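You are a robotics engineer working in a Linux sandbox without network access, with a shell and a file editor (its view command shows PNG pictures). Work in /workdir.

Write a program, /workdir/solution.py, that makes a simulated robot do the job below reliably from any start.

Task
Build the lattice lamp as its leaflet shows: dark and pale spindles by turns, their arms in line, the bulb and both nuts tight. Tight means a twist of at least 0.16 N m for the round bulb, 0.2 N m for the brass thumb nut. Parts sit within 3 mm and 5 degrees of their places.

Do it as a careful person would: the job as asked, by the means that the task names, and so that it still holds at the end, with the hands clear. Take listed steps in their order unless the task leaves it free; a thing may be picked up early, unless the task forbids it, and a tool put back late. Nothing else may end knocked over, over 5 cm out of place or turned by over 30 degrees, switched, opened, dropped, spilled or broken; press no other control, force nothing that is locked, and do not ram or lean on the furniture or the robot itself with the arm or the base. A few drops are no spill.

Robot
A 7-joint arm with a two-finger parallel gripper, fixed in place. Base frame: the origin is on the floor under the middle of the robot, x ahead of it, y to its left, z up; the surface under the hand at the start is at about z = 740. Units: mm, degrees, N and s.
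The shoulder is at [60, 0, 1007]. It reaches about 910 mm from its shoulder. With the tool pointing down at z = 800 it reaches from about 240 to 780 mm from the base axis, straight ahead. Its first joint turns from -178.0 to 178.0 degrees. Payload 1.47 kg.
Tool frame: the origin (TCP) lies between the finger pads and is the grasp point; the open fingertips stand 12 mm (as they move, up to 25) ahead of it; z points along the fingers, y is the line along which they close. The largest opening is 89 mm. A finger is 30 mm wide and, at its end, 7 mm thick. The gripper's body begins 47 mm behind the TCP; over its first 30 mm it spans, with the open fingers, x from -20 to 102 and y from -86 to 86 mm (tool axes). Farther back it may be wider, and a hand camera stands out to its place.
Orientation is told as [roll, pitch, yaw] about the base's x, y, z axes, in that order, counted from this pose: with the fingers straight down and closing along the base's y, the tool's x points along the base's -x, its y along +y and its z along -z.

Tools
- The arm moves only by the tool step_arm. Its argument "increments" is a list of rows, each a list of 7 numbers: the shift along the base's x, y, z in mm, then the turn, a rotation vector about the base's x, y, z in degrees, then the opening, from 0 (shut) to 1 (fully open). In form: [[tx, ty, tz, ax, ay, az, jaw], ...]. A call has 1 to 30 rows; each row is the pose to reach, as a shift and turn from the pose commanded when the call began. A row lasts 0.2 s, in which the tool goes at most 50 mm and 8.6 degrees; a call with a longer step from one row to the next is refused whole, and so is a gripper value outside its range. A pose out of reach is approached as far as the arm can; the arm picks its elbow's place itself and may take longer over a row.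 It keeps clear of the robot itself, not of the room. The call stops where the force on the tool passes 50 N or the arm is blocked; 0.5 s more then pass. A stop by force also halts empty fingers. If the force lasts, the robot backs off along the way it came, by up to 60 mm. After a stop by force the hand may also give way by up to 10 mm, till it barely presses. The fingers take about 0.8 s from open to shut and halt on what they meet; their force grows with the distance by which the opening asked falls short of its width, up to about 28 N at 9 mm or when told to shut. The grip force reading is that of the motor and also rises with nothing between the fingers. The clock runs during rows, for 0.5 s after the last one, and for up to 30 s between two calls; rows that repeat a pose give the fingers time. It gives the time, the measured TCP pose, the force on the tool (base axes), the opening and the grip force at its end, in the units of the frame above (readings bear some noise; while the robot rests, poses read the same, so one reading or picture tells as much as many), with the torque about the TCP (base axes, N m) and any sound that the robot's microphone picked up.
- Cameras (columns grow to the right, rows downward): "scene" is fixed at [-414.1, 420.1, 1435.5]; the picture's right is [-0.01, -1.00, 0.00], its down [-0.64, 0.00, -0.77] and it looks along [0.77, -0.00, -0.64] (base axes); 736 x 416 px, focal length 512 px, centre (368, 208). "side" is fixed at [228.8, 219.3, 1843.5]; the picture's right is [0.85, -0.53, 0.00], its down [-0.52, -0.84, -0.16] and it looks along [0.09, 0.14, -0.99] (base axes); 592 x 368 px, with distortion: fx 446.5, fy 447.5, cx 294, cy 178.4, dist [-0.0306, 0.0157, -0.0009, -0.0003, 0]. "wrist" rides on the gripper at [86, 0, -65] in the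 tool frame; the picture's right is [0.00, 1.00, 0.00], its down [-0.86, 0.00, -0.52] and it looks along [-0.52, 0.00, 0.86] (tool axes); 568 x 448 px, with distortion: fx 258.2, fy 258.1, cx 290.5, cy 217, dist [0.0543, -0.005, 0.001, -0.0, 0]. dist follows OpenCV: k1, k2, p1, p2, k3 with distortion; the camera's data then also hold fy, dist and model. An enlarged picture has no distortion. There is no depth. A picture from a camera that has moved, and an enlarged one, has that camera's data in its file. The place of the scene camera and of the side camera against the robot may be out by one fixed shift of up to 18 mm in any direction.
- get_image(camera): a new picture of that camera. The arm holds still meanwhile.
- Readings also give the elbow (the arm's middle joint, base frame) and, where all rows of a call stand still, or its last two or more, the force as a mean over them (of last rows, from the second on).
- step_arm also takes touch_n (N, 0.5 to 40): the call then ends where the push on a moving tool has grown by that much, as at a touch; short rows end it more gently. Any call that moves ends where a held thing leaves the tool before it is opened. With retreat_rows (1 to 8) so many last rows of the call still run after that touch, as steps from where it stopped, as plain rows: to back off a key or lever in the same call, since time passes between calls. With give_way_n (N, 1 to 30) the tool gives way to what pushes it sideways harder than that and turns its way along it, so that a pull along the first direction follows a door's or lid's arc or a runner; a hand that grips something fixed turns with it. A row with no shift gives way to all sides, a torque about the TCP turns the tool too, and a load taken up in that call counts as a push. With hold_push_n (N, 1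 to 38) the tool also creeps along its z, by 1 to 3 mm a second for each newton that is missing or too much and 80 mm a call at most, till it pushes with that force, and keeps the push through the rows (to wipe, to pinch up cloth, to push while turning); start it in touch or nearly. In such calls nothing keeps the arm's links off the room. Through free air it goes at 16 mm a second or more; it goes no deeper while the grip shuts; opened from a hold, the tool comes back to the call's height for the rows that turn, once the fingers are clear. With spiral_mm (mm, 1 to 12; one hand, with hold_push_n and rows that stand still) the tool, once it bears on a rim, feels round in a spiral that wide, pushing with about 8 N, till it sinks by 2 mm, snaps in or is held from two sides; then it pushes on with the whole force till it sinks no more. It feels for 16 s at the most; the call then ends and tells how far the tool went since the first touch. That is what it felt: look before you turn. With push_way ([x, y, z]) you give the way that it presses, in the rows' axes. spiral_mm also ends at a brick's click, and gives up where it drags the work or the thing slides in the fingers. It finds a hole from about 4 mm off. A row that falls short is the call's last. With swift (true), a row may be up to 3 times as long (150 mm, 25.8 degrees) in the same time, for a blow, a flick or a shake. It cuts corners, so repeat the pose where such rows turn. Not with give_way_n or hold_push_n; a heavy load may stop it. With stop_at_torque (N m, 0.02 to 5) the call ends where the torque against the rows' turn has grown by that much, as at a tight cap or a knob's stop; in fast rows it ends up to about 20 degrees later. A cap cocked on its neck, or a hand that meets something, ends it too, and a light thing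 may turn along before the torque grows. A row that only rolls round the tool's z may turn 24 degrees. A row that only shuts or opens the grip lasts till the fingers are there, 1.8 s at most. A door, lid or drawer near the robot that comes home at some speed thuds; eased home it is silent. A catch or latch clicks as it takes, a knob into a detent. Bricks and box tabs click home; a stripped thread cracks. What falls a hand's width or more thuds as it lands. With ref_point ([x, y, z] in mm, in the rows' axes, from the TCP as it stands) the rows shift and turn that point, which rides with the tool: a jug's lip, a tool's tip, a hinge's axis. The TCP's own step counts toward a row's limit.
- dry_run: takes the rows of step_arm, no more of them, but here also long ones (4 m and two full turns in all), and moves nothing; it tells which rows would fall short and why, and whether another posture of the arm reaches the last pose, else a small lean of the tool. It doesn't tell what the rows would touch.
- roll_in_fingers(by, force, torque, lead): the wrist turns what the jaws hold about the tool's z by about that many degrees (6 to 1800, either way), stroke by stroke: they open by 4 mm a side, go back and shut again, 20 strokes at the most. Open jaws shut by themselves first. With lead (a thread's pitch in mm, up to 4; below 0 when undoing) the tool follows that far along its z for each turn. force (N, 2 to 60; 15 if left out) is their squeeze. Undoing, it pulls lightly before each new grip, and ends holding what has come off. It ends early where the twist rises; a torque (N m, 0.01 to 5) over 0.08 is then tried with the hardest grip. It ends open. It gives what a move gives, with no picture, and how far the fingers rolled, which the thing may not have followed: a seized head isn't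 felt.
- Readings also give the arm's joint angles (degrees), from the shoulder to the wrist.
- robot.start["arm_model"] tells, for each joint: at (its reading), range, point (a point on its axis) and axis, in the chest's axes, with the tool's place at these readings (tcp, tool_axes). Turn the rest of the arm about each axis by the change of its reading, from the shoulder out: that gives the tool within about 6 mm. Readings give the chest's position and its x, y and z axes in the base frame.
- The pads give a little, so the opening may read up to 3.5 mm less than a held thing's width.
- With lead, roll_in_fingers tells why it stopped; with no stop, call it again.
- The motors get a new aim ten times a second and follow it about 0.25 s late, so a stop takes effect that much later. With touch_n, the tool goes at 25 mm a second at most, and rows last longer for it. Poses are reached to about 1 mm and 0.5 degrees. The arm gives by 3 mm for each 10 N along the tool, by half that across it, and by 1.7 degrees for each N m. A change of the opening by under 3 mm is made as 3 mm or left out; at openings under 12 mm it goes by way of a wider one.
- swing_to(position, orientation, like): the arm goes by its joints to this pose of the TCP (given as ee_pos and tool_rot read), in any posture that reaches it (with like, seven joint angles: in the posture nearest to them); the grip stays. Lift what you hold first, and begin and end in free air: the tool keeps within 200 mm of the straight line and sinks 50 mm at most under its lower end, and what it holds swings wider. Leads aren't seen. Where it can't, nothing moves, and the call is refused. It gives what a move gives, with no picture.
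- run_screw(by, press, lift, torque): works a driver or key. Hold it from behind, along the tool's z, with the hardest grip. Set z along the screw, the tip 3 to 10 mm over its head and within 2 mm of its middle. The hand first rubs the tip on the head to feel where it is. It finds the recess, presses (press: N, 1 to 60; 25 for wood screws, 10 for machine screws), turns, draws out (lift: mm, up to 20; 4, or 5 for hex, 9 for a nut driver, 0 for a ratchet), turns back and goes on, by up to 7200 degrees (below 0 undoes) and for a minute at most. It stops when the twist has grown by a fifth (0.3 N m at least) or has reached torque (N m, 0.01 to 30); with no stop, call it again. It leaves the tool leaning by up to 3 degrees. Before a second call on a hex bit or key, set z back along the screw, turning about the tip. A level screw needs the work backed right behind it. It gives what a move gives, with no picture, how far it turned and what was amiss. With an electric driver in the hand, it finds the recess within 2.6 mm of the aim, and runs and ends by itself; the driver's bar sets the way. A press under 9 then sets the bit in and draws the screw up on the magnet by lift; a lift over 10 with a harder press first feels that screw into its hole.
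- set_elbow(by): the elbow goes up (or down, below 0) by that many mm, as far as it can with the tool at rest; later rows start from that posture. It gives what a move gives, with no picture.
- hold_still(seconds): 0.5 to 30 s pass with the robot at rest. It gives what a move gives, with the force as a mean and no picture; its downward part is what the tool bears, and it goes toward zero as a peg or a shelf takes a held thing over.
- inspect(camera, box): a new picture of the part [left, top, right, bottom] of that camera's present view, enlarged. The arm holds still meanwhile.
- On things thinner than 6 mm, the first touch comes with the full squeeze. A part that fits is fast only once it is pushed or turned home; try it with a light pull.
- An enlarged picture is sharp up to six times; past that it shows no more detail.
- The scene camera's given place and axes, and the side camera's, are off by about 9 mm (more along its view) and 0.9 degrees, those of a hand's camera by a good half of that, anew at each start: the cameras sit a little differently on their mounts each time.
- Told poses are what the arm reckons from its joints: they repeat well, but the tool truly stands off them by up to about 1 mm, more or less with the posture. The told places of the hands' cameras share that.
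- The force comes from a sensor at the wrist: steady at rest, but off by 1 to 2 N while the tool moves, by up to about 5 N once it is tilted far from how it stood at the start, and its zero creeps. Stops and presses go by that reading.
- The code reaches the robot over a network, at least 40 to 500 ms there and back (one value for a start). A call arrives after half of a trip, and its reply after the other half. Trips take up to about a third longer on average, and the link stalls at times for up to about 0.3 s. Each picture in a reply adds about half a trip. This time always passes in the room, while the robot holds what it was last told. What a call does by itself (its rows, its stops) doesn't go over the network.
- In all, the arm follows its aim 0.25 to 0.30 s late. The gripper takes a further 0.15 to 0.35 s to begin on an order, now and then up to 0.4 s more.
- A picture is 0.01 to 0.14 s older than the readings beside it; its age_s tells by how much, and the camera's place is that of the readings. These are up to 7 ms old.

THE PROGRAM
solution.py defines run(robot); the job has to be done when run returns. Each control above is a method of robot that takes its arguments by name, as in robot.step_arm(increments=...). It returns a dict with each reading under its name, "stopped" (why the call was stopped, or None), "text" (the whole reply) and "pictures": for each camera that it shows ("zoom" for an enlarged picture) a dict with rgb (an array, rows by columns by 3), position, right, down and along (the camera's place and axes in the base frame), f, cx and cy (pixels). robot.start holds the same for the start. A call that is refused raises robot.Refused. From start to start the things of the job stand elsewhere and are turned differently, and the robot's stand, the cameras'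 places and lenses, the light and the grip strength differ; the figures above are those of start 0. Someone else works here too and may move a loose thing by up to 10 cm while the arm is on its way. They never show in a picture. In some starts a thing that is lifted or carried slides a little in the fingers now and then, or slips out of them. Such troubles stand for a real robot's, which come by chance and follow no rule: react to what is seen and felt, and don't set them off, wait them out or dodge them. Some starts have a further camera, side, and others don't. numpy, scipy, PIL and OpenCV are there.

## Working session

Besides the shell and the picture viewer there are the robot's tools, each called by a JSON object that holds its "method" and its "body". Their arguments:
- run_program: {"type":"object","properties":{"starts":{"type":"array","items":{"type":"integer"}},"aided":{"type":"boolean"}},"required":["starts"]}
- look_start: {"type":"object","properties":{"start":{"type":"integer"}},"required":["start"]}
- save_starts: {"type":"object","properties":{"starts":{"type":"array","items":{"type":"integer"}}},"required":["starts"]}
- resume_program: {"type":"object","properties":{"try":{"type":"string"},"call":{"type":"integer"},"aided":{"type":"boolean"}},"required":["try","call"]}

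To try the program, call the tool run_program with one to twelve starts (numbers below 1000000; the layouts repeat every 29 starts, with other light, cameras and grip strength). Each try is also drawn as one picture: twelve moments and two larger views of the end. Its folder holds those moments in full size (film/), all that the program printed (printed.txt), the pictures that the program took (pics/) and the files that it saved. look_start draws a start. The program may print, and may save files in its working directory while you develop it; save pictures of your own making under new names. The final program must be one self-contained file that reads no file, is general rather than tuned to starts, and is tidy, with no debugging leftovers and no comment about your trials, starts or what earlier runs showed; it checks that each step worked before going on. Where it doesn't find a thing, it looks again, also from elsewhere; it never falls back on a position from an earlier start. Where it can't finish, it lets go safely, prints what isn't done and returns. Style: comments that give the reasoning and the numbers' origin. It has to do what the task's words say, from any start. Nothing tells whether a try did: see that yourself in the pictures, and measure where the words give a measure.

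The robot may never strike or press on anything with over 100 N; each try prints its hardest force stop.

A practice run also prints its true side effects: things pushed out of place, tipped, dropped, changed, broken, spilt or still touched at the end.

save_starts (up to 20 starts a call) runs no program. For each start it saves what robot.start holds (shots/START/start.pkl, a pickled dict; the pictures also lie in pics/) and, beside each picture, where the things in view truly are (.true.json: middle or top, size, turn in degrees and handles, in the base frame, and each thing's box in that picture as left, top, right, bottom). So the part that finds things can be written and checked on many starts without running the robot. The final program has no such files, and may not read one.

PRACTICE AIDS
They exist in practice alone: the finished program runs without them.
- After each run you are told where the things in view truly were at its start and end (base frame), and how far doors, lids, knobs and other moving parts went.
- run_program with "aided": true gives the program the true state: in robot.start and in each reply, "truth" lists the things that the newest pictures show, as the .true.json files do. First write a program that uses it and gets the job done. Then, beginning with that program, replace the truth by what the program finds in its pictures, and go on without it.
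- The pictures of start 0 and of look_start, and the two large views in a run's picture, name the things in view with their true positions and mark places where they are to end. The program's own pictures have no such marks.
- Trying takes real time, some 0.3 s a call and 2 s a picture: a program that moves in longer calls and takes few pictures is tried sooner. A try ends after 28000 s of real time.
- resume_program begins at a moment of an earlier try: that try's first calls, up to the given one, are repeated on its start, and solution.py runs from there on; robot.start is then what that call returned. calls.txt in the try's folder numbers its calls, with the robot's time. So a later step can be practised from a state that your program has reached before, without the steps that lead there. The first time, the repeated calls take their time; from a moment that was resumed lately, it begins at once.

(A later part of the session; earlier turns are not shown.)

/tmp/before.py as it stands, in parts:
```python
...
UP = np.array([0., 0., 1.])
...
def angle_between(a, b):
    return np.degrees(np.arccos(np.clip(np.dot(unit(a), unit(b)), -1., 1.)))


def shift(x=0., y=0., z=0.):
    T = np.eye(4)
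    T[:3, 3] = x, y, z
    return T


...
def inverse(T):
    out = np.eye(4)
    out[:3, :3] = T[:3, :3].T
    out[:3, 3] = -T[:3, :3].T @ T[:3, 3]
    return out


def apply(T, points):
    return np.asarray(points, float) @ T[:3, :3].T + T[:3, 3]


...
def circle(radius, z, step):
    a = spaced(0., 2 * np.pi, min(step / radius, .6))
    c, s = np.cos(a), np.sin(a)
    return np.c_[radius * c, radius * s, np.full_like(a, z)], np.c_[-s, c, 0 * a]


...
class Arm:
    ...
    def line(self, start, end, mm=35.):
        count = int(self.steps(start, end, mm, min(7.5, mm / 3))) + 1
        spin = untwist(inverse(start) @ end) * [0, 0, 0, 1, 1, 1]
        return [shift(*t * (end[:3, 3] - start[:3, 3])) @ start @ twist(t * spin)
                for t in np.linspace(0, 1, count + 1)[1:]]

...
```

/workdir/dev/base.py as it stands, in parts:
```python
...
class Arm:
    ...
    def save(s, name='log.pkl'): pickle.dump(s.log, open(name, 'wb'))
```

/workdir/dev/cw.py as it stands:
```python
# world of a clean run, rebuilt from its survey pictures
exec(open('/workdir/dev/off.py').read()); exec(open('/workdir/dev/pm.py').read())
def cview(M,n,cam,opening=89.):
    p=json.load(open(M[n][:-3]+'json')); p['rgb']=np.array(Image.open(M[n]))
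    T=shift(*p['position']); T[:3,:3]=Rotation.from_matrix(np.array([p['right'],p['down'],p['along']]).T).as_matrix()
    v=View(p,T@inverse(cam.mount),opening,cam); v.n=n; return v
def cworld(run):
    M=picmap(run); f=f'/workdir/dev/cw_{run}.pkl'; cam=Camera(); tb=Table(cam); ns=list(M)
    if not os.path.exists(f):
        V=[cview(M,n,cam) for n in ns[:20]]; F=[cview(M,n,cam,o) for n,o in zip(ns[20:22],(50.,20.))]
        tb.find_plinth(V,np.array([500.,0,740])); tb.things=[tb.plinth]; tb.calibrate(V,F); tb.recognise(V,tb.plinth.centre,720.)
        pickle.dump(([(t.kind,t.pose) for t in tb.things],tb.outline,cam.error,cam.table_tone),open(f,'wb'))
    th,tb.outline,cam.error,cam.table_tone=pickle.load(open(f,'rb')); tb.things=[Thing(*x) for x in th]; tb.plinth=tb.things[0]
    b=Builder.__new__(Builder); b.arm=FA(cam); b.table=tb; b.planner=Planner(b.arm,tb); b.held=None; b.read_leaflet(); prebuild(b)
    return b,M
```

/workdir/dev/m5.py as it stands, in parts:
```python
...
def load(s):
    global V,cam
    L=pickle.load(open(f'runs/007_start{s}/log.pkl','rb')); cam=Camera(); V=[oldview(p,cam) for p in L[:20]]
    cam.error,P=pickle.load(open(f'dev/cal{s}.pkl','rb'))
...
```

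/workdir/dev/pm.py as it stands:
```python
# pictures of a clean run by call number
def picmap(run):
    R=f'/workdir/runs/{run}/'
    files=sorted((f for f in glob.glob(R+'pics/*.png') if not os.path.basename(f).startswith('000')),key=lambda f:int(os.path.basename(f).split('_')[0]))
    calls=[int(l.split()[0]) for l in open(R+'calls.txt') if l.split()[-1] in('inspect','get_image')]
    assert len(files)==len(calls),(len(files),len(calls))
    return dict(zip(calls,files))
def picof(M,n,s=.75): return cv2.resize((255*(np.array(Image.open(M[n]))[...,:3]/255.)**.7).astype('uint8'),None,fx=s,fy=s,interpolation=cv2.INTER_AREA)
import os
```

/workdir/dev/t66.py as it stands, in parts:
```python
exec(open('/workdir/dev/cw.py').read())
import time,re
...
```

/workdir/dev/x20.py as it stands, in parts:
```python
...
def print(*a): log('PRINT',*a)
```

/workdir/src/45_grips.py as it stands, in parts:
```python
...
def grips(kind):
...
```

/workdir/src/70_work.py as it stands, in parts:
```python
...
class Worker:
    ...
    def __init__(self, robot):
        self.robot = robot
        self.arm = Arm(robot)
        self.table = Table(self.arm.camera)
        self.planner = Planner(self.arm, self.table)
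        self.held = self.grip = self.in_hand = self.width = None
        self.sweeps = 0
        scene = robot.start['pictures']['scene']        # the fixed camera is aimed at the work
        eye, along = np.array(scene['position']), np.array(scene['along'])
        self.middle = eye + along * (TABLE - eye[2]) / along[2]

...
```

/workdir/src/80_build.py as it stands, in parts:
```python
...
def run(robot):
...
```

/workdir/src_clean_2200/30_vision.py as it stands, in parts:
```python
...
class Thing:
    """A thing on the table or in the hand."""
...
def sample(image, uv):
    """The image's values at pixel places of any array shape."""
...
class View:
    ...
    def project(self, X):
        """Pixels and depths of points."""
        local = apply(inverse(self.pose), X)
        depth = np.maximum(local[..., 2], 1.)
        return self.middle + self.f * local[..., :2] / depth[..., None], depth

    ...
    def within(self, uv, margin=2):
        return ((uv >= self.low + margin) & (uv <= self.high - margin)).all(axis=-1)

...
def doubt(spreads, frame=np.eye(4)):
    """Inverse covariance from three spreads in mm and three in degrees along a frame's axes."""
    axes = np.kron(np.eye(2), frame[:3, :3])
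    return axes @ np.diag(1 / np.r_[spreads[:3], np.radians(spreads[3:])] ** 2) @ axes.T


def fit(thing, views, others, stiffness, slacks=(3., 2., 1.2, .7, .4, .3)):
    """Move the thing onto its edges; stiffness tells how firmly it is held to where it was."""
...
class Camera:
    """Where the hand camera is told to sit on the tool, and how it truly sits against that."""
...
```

```bash
cd /workdir && sed -n '203,262p;338,394p' src/70_work.py; python3 - <<'E'
import glob,os,cv2,numpy as np
from PIL import Image
exec(open('/workdir/dev/pm.py').read())
M=picmap('052_start125')
ns=[772,776,800,841,844,877,880,918,921,933,970,979,983,987,990,995]
ims=[]
for n in ns:
    im=picof(M,n,1.)
    s=320/max(im.shape[:2]); im=cv2.resize(im,None,fx=s,fy=s,interpolation=cv2.INTER_AREA)
    c=np.zeros((320,320,3),'uint8'); c[:im.shape[0],:im.shape[1]]=im
    cv2.putText(c,str(n),(4,18),0,.6,(255,255,0),2); ims.append(c)
Image.fromarray(np.vstack([np.hstack(ims[i:i+4]) for i in range(0,16,4)])).save('v/m.png')
E
```

```text
    def look_in_hand(self, view):
        """See whether the part has slid between the pads; the round bulb may also have rolled sideways."""
        thing, tool = self.held, self.arm.pose
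        self.track()
        others, ball = self.table.others(thing), thing.kind == 'bulb'
        pivot, waist = tool @ shift(*apply(self.in_hand, self.grip.point)), shift(*self.grip.point)
        count = match(thing, [view], others)[1]
        scores = {thing: evidence(thing, [view], others)}
        # The more a trial may change, the more it has to gain; seen end on, a turn only heaps up edges.
        for leans, rolls, spread, handicap in (([0], [0], .1, .12), (range(-12, 13, 2), range(-9, 10, 3), 3., .16)):
            trial = Thing(thing.kind, thing.pose)
            best_of(trial, [pivot @ turn('y', lean) @ inverse(pivot) @ thing.pose @ waist @ turn('x', roll) @ inverse(waist)
                            for lean in leans for roll in (rolls if ball else [0])],
                    grid(9., 1.)[:, [0, 2, 1]] @ tool[:3, :3].T, [view], others, .8)
            spreads = [2., 1., 2., spread, spread, spread] if ball else [2., .1, 2., .1, spread, .1]
            fit(trial, [view], others, doubt(spreads, tool), (1.2, .7, .5, .4, .3, .3))
            scores[trial] = evidence(trial, [view], others, count) - handicap * count
        self.in_hand = inverse(tool) @ max(scores, key=scores.get).pose
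        self.track()
        if match(thing, [view], others)[0] < .4:
            raise Hitch('the part sits askew in the hand')

    def look_along_panel(self, view, standing=False):
        """Of the held panel the camera sees one narrow end; where that stops tells how it has turned in the
        fingers or, if it stands on the table, how far along it they are."""
        panel = self.held
        self.track()
        others, pivot = self.table.others(panel), panel.pose @ shift(*self.grip.point)
        fit(panel, [view], others, doubt([.02, 1.5, .02, 1., .02, .02], panel.pose), (2., 1.2, .7, .5, .4, .3))
        heights = np.arange(-70., 70., .5)
        end = apply(panel.pose, np.outer(heights, UP) + [panel.shape.solids[0].half[0], 0, 0])
        yellow = sample(view.tone, view.project(end)[0])[:, 2]
        foot = end[20 + np.convolve(yellow, np.repeat([1., -1.], 20), 'valid').argmax()]
        moves = [shift(2.5 * step) if standing else turn('y', step) for step in np.arange(-10., 10., .1)]
        poses = [pivot @ move @ inverse(pivot) @ panel.pose for move in moves]
        corners = view.project(np.array([apply(pose, [panel.shape.solids[0].half[0], 0, 0]) for pose in poses]))[0]
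        panel.pose = poses[np.linalg.norm(corners - view.project(foot)[0], axis=1).argmin()]
        self.in_hand = inverse(self.arm.pose) @ panel.pose

    def carry(self, plan, height):
        """Bring the held part this high over its goal and look at both; gives the goal as then seen."""
        arm, thing, base, goal = self.arm, self.held, plan.base, plan.goal
        self.travel(shift(z=height) @ goal @ inverse(self.in_hand))
        foot = thing.shape.skin[thing.shape.skin[:, 2] < 1.]
        view = arm.zoom(np.vstack([apply(thing.pose, thing.shape.skin), apply(shift(z=-28.) @ thing.pose, foot)]), 14.)
        self.check(None)
        if thing.kind != 'panel':
            self.look_in_hand(view)
        elif self.grip.final:
            self.look_along_panel(view)
        if base:
            relative = inverse(base.pose) @ goal
            share, count = self.table.refit(base, [view], doubt([1., 1., .3, .05, .05, .2]))
            if share < .35 and count > 90:
                raise Hitch('the place is not where it was')
            goal = base.pose @ relative
        if not self.planner.has_room(thing, goal @ inverse(self.in_hand), self.grip.gap):
            raise Hitch('as the part now sits, the hand has no room')
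        return goal

    def set_foot(self, pose):
        """Bring the held panel's foot flat onto the table at this pose; tells if it had shifted in the fingers.

        If it has turned there, one corner lands early, and friction keeps it from being pressed back.
        So the hand moves away from that corner as it presses, which rolls the panel onto its foot."""
        arm, tool, along = self.arm, pose @ inverse(self.in_hand), self.grip.point[0]
        for rolls in range(5):
            early = self.press(shift(z=-20.) @ tool, 1.6, 4.) - 20.
            if abs(early) < 2.2 or rolls == 4:
                return rolls > 0
            # The moment of a push about the foot's middle tells which corner bears.
            force, torque, lever = arm.force, arm.torque, (arm.pose - pose)[:3, 3] / 1000.
            self.check(arm.glide(shift(z=-3.) @ arm.aim, 1.5))
            away = np.sign((arm.torque - torque + np.cross(lever, arm.force - force)) @ pose[:3, 1])
            way = away * min(abs(early) * self.grip.point[2] / (90. + away * along), 25.) * pose[:3, 0]
            arm.glide(shift(*way) @ arm.aim, 1.5, hold_push_n=10., push_way=[0, 0, -1])
            self.check(arm.glide(shift(z=8.) @ arm.aim, 4.))
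            self.check(arm.glide(shift(z=arm.aim[2, 3] - tool[2, 3]) @ tool, 10.))

    def stand_panel(self, grip, stance=np.eye(4)):
        """Stand the panel on the table, with the fingers open so little that they keep it upright.

        Gives its pose, and whether that is in doubt."""
        hold, unsure = inverse(self.in_hand), self.grip.rough
        pose = self.planner.footing(self.held, stance, (hold, grip.tool))
        self.travel(shift(z=25.) @ pose @ hold)
        if unsure:
            self.press(shift(z=-20.) @ pose @ hold, 2., 4.)
        else:
            unsure = self.set_foot(pose)
        self.arm.set_opening(7.)
        return pose, unsure

    def lift_panel(self, pose, grip):
        """Move the fingers along the standing panel to this grip, and lift it."""
        arm = self.arm
        self.check(arm.glide(pose @ grip.tool, 10.))
        arm.rest()
        arm.set_opening(0.)
        arm.rest()
        self.grip, self.in_hand = grip, squared(inverse(arm.pose) @ pose, inverse(grip.tool))
        self.check(arm.glide(shift(z=30) @ arm.aim, 8.))

    def change_grip(self, grip):
        """Bring the panel to a grip on its top edge; the hand is first set upright where it is."""
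        arm, (pose, unsure) = self.arm, self.stand_panel(grip)
        if self.grip.rough:     # it may be held by a short edge
            self.check(arm.glide(pose @ shift(z=grip.point[2] - self.grip.point[2]) @ self.grip.tool, 8.))
        self.check(arm.glide(pose @ shift(self.grip.point[0] - grip.point[0], 0, -5.) @ grip.tool, 12.))
        for _ in range(2 * unsure):     # one look corrects 25 mm at most
            self.check(arm.glide(pose @ shift(z=-5.) @ grip.tool, 10.))
            view = self.picture(Thing('panel', pose), 25.)
            self.in_hand = inverse(arm.pose) @ pose
            self.look_along_panel(view, standing=True)
            pose = pose @ shift((inverse(pose) @ self.held.pose)[0, 3])
        self.lift_panel(pose, grip)
```

View /workdir/v/m.png

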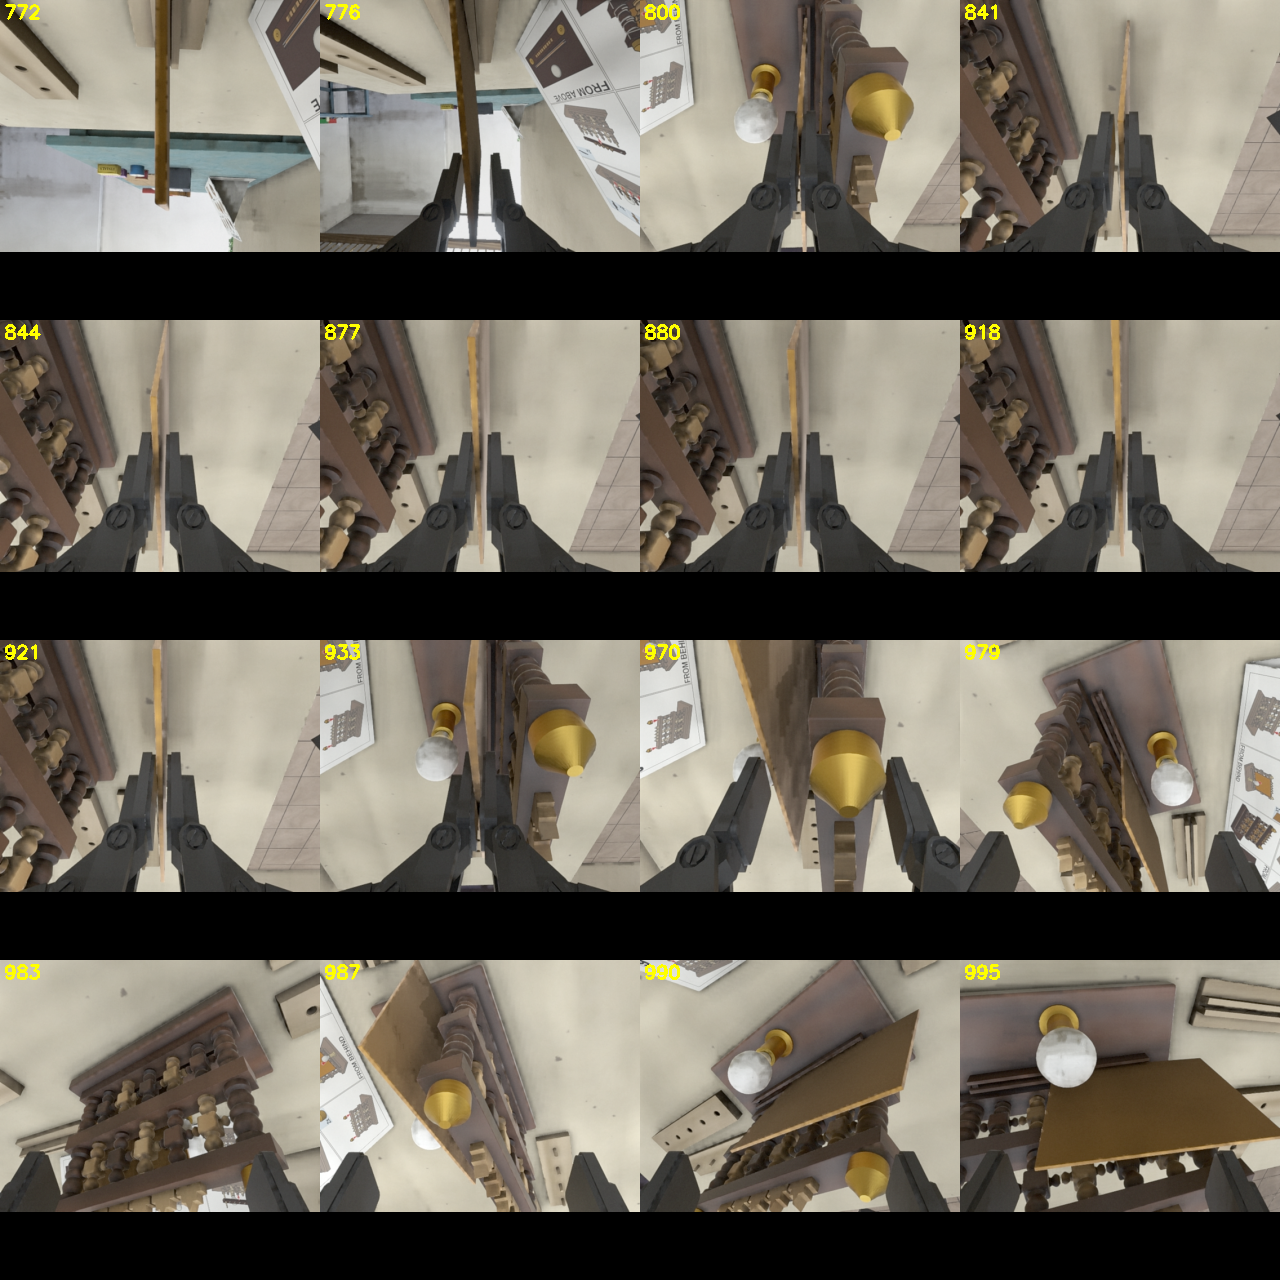

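```bash
cd /workdir && cat > dev/t90.py <<'E'
exec(open('/workdir/dev/cw.py').read())
M=picmap('052_start125'); cam=Camera()
g=grips('panel')[0]; print(g.point, np.round(g.tool,2))
ims=[]
for n in [800,841,844,877,880,918,921,933]:
    v=cview(M,n,cam,7. if n not in(800,933) else 0.)
    p=json.load(open(M[n][:-3]+'json')); T=shift(*p['position']); T[:3,:3]=Rotation.from_matrix(np.array([p['right'],p['down'],p['along']]).T).as_matrix()
    tool=T@inverse(cam.mount)
    pose=tool@inverse(shift(z=-5. if n not in(800,933) else 0.)@g.tool)
    panel=Thing('panel',pose); 
    fit(panel,[v],[],doubt([.02,1.5,.02,1.,.02,.02],panel.pose),(2.,1.2,.7,.5,.4,.3))
    heights=np.arange(-70.,70.,.5)
    end=apply(panel.pose,np.outer(heights,UP)+[90.,0,0]); px=v.project(end)[0]
    y=sample(v.tone,px)[:,2]; k=20+np.convolve(y,np.repeat([1.,-1.],20),'valid').argmax()
    print(n,np.round(pose[:3,3]),'foot h',heights[k],'size',p['rgb'].shape if 'rgb' in p else '', np.round(y[::20],2))
    im=np.array(Image.open(M[n]))[...,:3].copy()
    for h,q in zip(heights[::10],px[::10]): cv2.circle(im,(int(q[0]),int(q[1])),2 if h==0 else 1,(255,0,0) if h else (0,0,255),-1)
    cv2.circle(im,tuple(int(a) for a in px[k]),4,(0,255,0),1)
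    c=im[:, im.shape[1]//2-80:im.shape[1]//2+80]; c=c[:260]; c=cv2.resize(c,None,fx=2,fy=2,interpolation=cv2.INTER_CUBIC)
    cv2.putText(c,str(n),(4,18),0,.6,(255,255,0),2); ims.append(c)
Image.fromarray(np.vstack([np.hstack(ims[:4]),np.hstack(ims[4:])])).save('v/m.png')
E
python3 dev/t90.py; sed -n '/^class View/,/^def fit/p' src/30_vision.py | head -70; sed -n '/def zoom/,/^    def [a-y]/p' src/50_arm.py; sed -n 152,154p src/70_work.py
```

```text
(70, 0, 143.5) [[  1.     0.     0.    70.  ]
 [  0.    -1.    -0.     0.  ]
 [  0.     0.    -1.   161.99]
 [  0.     0.     0.     1.  ]]
800 [524. 398. 794.] foot h -42.0 size  [ 0.    0.    0.    0.06  0.04  0.06  0.03  0.03  0.04 -0.02 -0.01 -0.01 -0.    0.01]
841 [413. 316. 739.] foot h -55.0 size  [0.   0.   0.13 0.12 0.13 0.13 0.13 0.13 0.13 0.14 0.22 0.24 0.23 0.25]
844 [393. 332. 740.] foot h -59.0 size  [0.   0.04 0.15 0.15 0.14 0.14 0.14 0.14 0.14 0.14 0.14 0.13 0.14 0.13]
877 [376. 350. 740.] foot h -59.0 size  [0.   0.04 0.14 0.14 0.14 0.15 0.14 0.13 0.14 0.13 0.15 0.14 0.14 0.14]
880 [380. 347. 740.] foot h -59.0 size  [0.   0.04 0.14 0.14 0.15 0.14 0.14 0.15 0.15 0.13 0.14 0.13 0.14 0.13]
918 [375. 350. 739.] foot h -55.0 size  [0.   0.   0.15 0.15 0.14 0.14 0.14 0.14 0.13 0.14 0.14 0.14 0.14 0.14]
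921 [382. 342. 740.] foot h -59.5 size  [0.   0.05 0.14 0.14 0.15 0.15 0.15 0.14 0.14 0.15 0.14 0.14 0.14 0.14]
933 [523. 400. 795.] foot h -45.0 size  [0.   0.   0.   0.09 0.08 0.09 0.07 0.07 0.08 0.07 0.08 0.07 0.06 0.07]
class View:
    """A picture without distortion, its edges, and where the camera and the tool were."""

    def __init__(self, picture, tool, opening, camera):
        self.tool, self.opening, self.camera = tool, opening, camera
        self.f = picture['f']
        self.middle = np.array([picture['cx'], picture['cy']]) - .5     # told from the pixel's corner
        rgb = np.ascontiguousarray(picture['rgb'][..., :3])
        self.size = np.array(rgb.shape[1::-1])
        self.low, self.high = np.zeros(2), self.size - 1.       # corners of the part that holds picture
        if picture.get('dist') is not None:
            lens, ideal = (np.array([[self.f, 0, self.middle[0]], [0, fy, self.middle[1]], [0, 0, 1]])
                           for fy in (picture.get('fy', self.f), self.f))
            maps = cv2.initUndistortRectifyMap(lens, np.array(picture['dist'], float), None, ideal,
                                               rgb.shape[1::-1], cv2.CV_32FC1)
            rgb = cv2.remap(rgb, *maps, cv2.INTER_CUBIC, borderMode=cv2.BORDER_REPLICATE)
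            for k in (0, 1):
                filled = np.flatnonzero(((maps[k] >= 0) & (maps[k] <= self.high[k])).all(axis=k))
                self.low[k], self.high[k] = filled[0], filled[-1]
        self.rgb = rgb
        # Logarithms make steps in brightness and hue independent of the light.
        log = np.log(rgb.astype(np.float32) + 12.)
        r, g, b = log.transpose(2, 0, 1)
        self.tone = cv2.GaussianBlur(np.dstack([(r + g + b) / 3, r - g, g - b]), (0, 0), .8)
        gx, gy = (cv2.Sobel(self.tone, cv2.CV_32F, *d) / 8 for d in ((1, 0), (0, 1)))
        # Squaring the gradient as a complex number keeps its line but not its sign.
        self.field = np.dstack([(gx * gx - gy * gy).sum(axis=2), (2 * gx * gy).sum(axis=2)])
        self.grain = max(.004, 2.2 * np.sqrt(np.median(np.linalg.norm(self.field, axis=2))))
        self._soft, self._colours = {}, None

    @property
    def pose(self):
        return self.tool @ self.camera.mount @ self.camera.error

    def project(self, X):
        """Pixels and depths of points."""
        local = apply(inverse(self.pose), X)
        depth = np.maximum(local[..., 2], 1.)
        return self.middle + self.f * local[..., :2] / depth[..., None], depth

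    def ray(self, uv):
        return np.concatenate([(uv - self.middle) / self.f, np.ones(uv.shape[:-1] + (1,))], -1) @ self.pose[:3, :3].T

    def within(self, uv, margin=2):
        return ((uv >= self.low + margin) & (uv <= self.high - margin)).all(axis=-1)

    def clear(self, X, others):
        """Which points lie in the picture with neither the hand nor another thing before them."""
        eye = self.pose[:3, 3]
        seen = self.within(self.project(X)[0])
        if not seen.any():
            return seen
        middle = X[seen].mean(axis=0)
        spread = np.linalg.norm(X[seen] - middle, axis=1).max()
        for shape, pose in [(finger_screen(round(self.opening)), self.tool)] + [(t.shape, t.pose) for t in others]:
            offset = apply(pose, shape.centre) - eye
            nearest = np.clip(offset @ unit(middle - eye), 0., np.linalg.norm(middle - eye)) * unit(middle - eye)
            if np.linalg.norm(offset - nearest) < shape.radius + spread and seen.any():
                back = inverse(pose)
                seen[seen] = ~shape.hides(apply(back, eye), apply(back, X[seen]))
        return seen

    def outline(self, shape, pose, others=(), gap=4.):
        """The shape's visible edge points, some pixels apart, and the edges' normals in the picture."""
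        uv, depth = self.project(apply(pose, shape.centre))
        if depth < 20 or not self.within(uv, -1.2 * shape.radius * self.f / depth):
            return np.zeros((0, 3)), np.zeros((0, 2))
        P, way = shape.edges(apply(inverse(pose), self.pose[:3, 3]), max(gap * depth / self.f, shape.radius / 45))
        X, way = apply(pose, P), way @ pose[:3, :3].T
        seen = self.within(self.project(X)[0]) if isinstance(shape, Lines) else self.clear(X, others)
    def zoom(self, points, margin=12.):
        """An enlarged picture of the points and so many mm around them."""
        self.rest()
        camera = self.camera
        local = apply(inverse(self.pose @ camera.mount @ camera.error), points)
        scale = camera.f / np.maximum(local[:, 2:], 20.)
        uv = camera.middle + scale * local[:, :2]
        low, high = np.clip([(uv - scale * margin).min(axis=0), (uv + scale * margin).max(axis=0)], 0, camera.size)
        size = camera.size * np.clip(((high - low) / camera.size).max(), .2, 1.)
        corner = np.clip((low + high - size) / 2, 0, camera.size - size)
        box = [int(v) for v in np.r_[corner, corner + size]]
        return self.view(self.robot.inspect(camera='wrist', box=box)['pictures']['zoom'])

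    def posture(self, T):
    def picture(self, thing, margin):
        return self.arm.zoom(apply(thing.pose, thing.shape.skin), margin)
```

View /workdir/v/m.png

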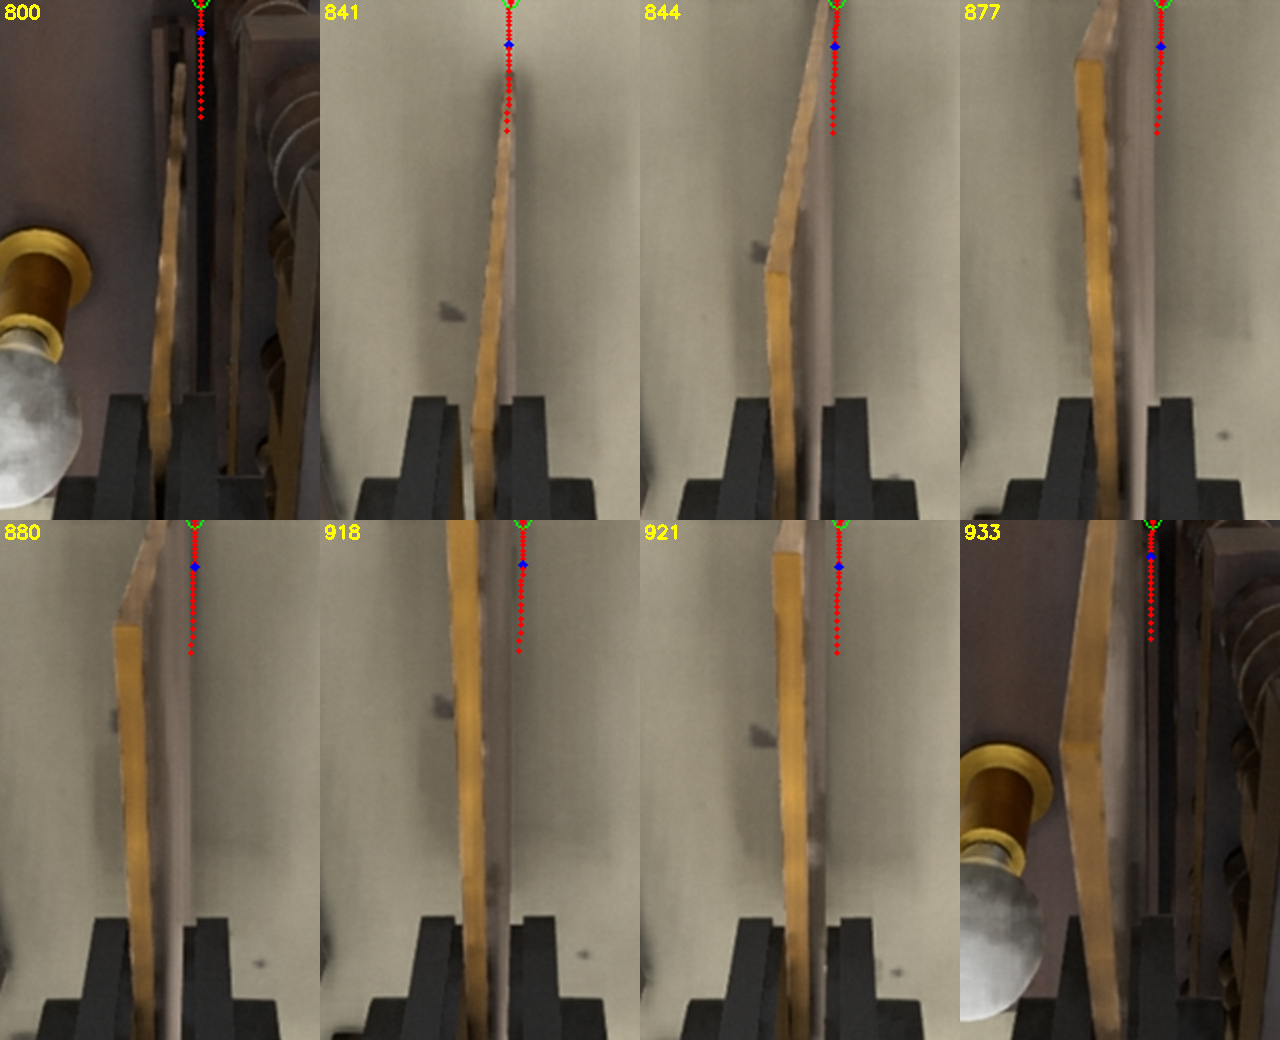

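```bash
cd /workdir && cat > dev/t91.py <<'E'
exec(open('/workdir/dev/cw.py').read())
import sys
from multiprocessing import Pool
cam=Camera(); g=grips('panel')[0]
def one(run):
    try: M=picmap(run)
    except Exception as e: print(run,'no map',e); return []
    out=[]; ns=list(M)
    for n in ns[(len(ns)*2//5 if not run.startswith('051') else 22):]:
        p=json.load(open(M[n][:-3]+'json')); T=shift(*p['position']); T[:3,:3]=Rotation.from_matrix(np.array([p['right'],p['down'],p['along']]).T).as_matrix()
        tool=T@inverse(cam.mount); z=tool[2,3]; tilt=angle_between(-tool[:3,2],UP)
        st=abs(z-897)<3 and tilt<1.5; he=abs(z-956)<5 and 1.8<tilt<4.5
        if not(st or he): continue
        im=np.array(Image.open(M[n]))[...,:3].copy()
        v=cview(M,n,cam,7. if st else 0.)
        if v.f>420: continue
        pose=tool@inverse(shift(z=-5. if st else 0.)@g.tool)
        panel=Thing('panel',pose)
        fit(panel,[v],[],doubt([.02,3.,.02,1.5,.02,.02],panel.pose),(4.,3.,2.,1.2,.7,.5,.4,.3))
        heights=np.arange(-70.,70.,.5)
        end=apply(panel.pose,np.outer(heights,UP)+[90.,0,0]); px=v.project(end)[0]
        y=sample(v.tone,px)[:,2]; k=20+np.convolve(y,np.repeat([1.,-1.],20),'valid').argmax()
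        band=np.array([sample(v.tone,v.project(end+a*panel.pose[:3,1])[0])[:,2]  for a in np.arange(-9.,9.1,1.)])
        ok=v.within(px,4)
        y2=ok*(band.max(axis=0)-np.median(band,axis=0)); c=np.convolve(y2,np.repeat([1.,-1.],20),'valid'); k2=20+c.argmax()
        print(run,n,'st' if st else 'held',heights[k],heights[k2],round(c.max()/20,3),flush=True)
        cv2.circle(im,tuple(int(a) for a in px[140]),1,(0,0,255),-1)
        cv2.line(im,(int(px[k,0])-22,int(px[k,1])),(int(px[k,0])-10,int(px[k,1])),(255,0,0),1)
        cv2.line(im,(int(px[k2,0])+10,int(px[k2,1])),(int(px[k2,0])+22,int(px[k2,1])),(0,255,0),1)
        x=int(np.clip(px[140,0],35,520)); c=im[:130,x-32:x+32]; c=cv2.resize(c,None,fx=2,fy=2,interpolation=cv2.INTER_CUBIC)
        cv2.putText(c,run[9:]+':'+str(n),(2,250),0,.5,(255,255,0),1); out.append(c)
    return out
runs=[os.path.basename(d) for d in sorted(glob.glob('runs/05[012]_*')+glob.glob('runs/046_*'))]
with Pool(4) as P: ims=sum(P.map(one,runs,1),[])
ims=ims[:50]; ims+=[np.zeros_like(ims[0])]*(-len(ims)%10)
Image.fromarray(np.vstack([np.hstack(ims[i:i+10]) for i in range(0,len(ims),10)])).save('v/m.png')
E
nproc; time timeout 200 python3 dev/t91.py 2>&1 | sort -s -k1,1 | head -90; grep -n "def sample" -A8 src/30_vision.py
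```

```text
2
046_start112 1364 held 13.5 14.0 0.103
046_start114 825 held -12.5 -12.5 0.172
046_start115 895 held -43.0 6.5 0.074
046_start116 802 held -6.5 -16.5 0.035
050_start117 883 held -48.0 15.5 0.177
050_start118 785 held -53.5 22.5 0.168
050_start119 784 held -6.0 -4.0 0.047
050_start120 794 held 27.5 0.0 0.069
051_start2 133 st 19.5 19.5 0.09
051_start2 167 st 43.5 43.5 0.075
051_start2 196 st 0.5 1.0 0.085
051_start2 241 st 56.5 56.5 0.099
051_start22 134 st 19.0 19.5 0.136
051_start22 177 st 28.0 28.5 0.098
051_start22 211 st -18.0 -18.0 0.153
051_start22 249 st 37.5 37.5 0.147
051_start22 261 held -60.0 47.5 0.045
051_start26 121 st 6.0 6.5 0.041
051_start26 151 st 19.0 19.5 0.095
051_start26 189 st 29.0 29.0 0.155
051_start26 223 st -2.0 -2.0 0.131
051_start9 128 st 14.5 31.5 0.093
051_start9 156 st 18.0 13.5 0.068
051_start9 202 st 55.0 60.0 0.065
051_start9 270 st 31.5 -38.0 0.005
051_start9 362 st 53.5 50.5 0.035
051_start9 372 held 2.5 11.5 0.086
052_start123 871 held -12.0 -8.5 0.113
052_start124 823 held -29.0 -31.0 0.046
052_start126 786 held -7.0 -11.5 0.195
34:def sample(image, uv):
35-    """The image's values at pixel places of any array shape."""
36-    flat = np.clip(uv.reshape(-1, 2), -9, 9999).astype(np.float32)
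37-    count = len(flat)
38-    flat = np.pad(flat, ((0, 1024 - count % 1024), (0, 0))).reshape(-1, 1024, 2)
39-    values = cv2.remap(image, flat, None, cv2.INTER_LINEAR)
40-    return values.reshape(-1, image.shape[2])[:count].reshape(uv.shape[:-1] + image.shape[2:])
41-
42-
real	0m2.632s
user	0m2.902s
sys	0m0.231s
```

View /workdir/v/m.png

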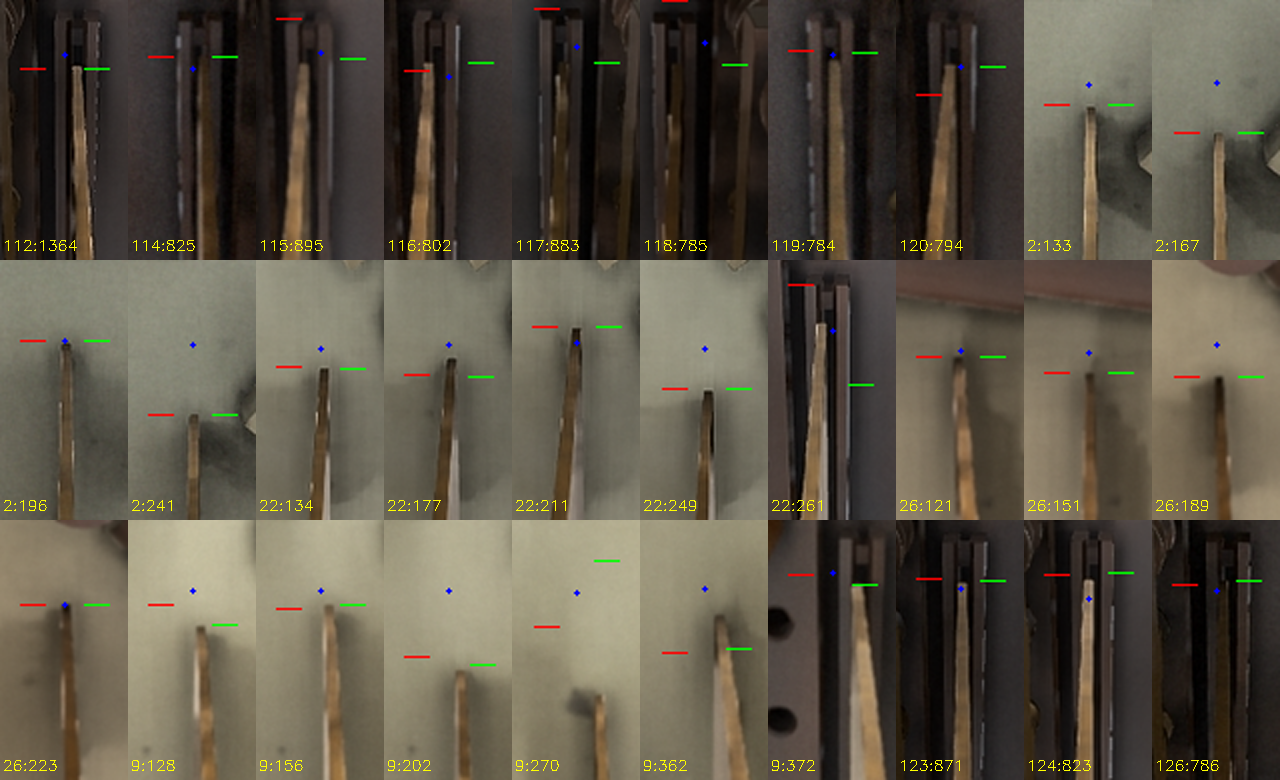

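```bash
cd /workdir && python3 - <<'E'
s=open('dev/t91.py').read()
s=s.replace("ns[(len(ns)*2//5 if not run.startswith('051') else 22):]","[n for n in ns[22:] if n>700 or run.startswith('051')]")
a=s.index("        band=np.array"); b=s.index("        print(run,n,")
s=s[:a]+"""        band=sample(v.tone,v.project(end+np.arange(-14.,14.1,.7)[:,None,None]*panel.pose[:3,1])[0])[...,2]
        from scipy import ndimage as ndi
        ridge=band[8:-8]-np.maximum(band[:-16],band[16:])
        y2=ridge.max(axis=0); c=np.convolve(y2,np.repeat([1.,-1.],20),'valid'); k2=20+c.argmax()
        y3=band[8:-8].max(axis=0)-np.median(band,axis=0); y3=np.minimum(y3,np.percentile(y3,70)); c3=np.convolve(y3,np.repeat([1.,-1.],20),'valid'); k3=20+c3.argmax()
        y4=np.minimum(y2,.6*np.percentile(y2,85)); c4=np.convolve(y4,np.repeat([1.,-1.],20),'valid'); k=20+c4.argmax()
        cv2.line(im,(int(px[k3,0])+23,int(px[k3,1])),(int(px[k3,0])+31,int(px[k3,1])),(0,200,255),1)
"""+s[b:]
s=s.replace("heights[k],heights[k2],","heights[k],heights[k2],heights[k3],")
open('dev/t92.py','w').write(s)
E
timeout 200 python3 dev/t92.py 2>&1 | sort -s -k1,1 | awk '{printf "%s:%s %s r%s g%s b%s | ", substr($1,10),$2,$3,$4,$5,$6}' | fold -w 200
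```

```text
112:1364 held r8.5 g15.0 b14.0 | 114:825 held r-14.5 g-13.5 b-12.5 | 115:895 held r5.5 g6.5 b6.0 | 116:802 held r-19.0 g-12.5 b-14.0 | 117:883 held r-48.5 g15.0 b14.5 | 118:785 held r20.0 g21.5 b21.5 
| 119:784 held r-33.5 g47.5 b-4.0 | 120:794 held r-2.5 g0.0 b-0.5 | 2:133 st r19.5 g19.5 b19.5 | 2:167 st r42.5 g43.5 b-60.0 | 2:196 st r1.0 g1.0 b1.0 | 2:241 st r47.5 g56.5 b48.0 | 22:134 st r19.0 g1
9.5 b19.0 | 22:177 st r12.0 g28.0 b12.0 | 22:211 st r-18.5 g-17.5 b-18.0 | 22:249 st r37.0 g37.5 b27.0 | 22:261 held r-35.5 g-13.5 b-60.0 | 26:121 st r6.5 g6.5 b6.5 | 26:151 st r19.0 g19.5 b19.5 | 26:
189 st r28.5 g29.0 b27.5 | 26:223 st r-2.5 g-2.0 b-2.0 | 9:128 st r31.5 g32.0 b24.5 | 9:156 st r13.0 g13.5 b13.5 | 9:202 st r-38.5 g60.0 b30.5 | 9:270 st r-8.5 g-34.0 b-38.5 | 9:362 st r26.5 g27.5 b25
.0 | 9:372 held r-58.0 g14.5 b14.5 | 123:871 held r-10.0 g-6.5 b-8.5 | 124:823 held r-30.0 g-30.0 b-30.5 | 125:800 held r-25.5 g36.0 b-41.5 | 125:841 st r24.0 g24.5 b24.5 | 125:844 st r-59.5 g-59.5 b-
59.5 | 125:877 st r-26.0 g-25.5 b-59.5 | 125:880 st r25.0 g31.5 b-59.0 | 125:918 st r-11.5 g60.0 b11.5 | 125:921 st r41.5 g44.5 b23.0 | 125:933 held r-46.0 g-31.0 b-47.0 | 126:786 held r-12.5 g-11.0 b
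-11.5 | 
```

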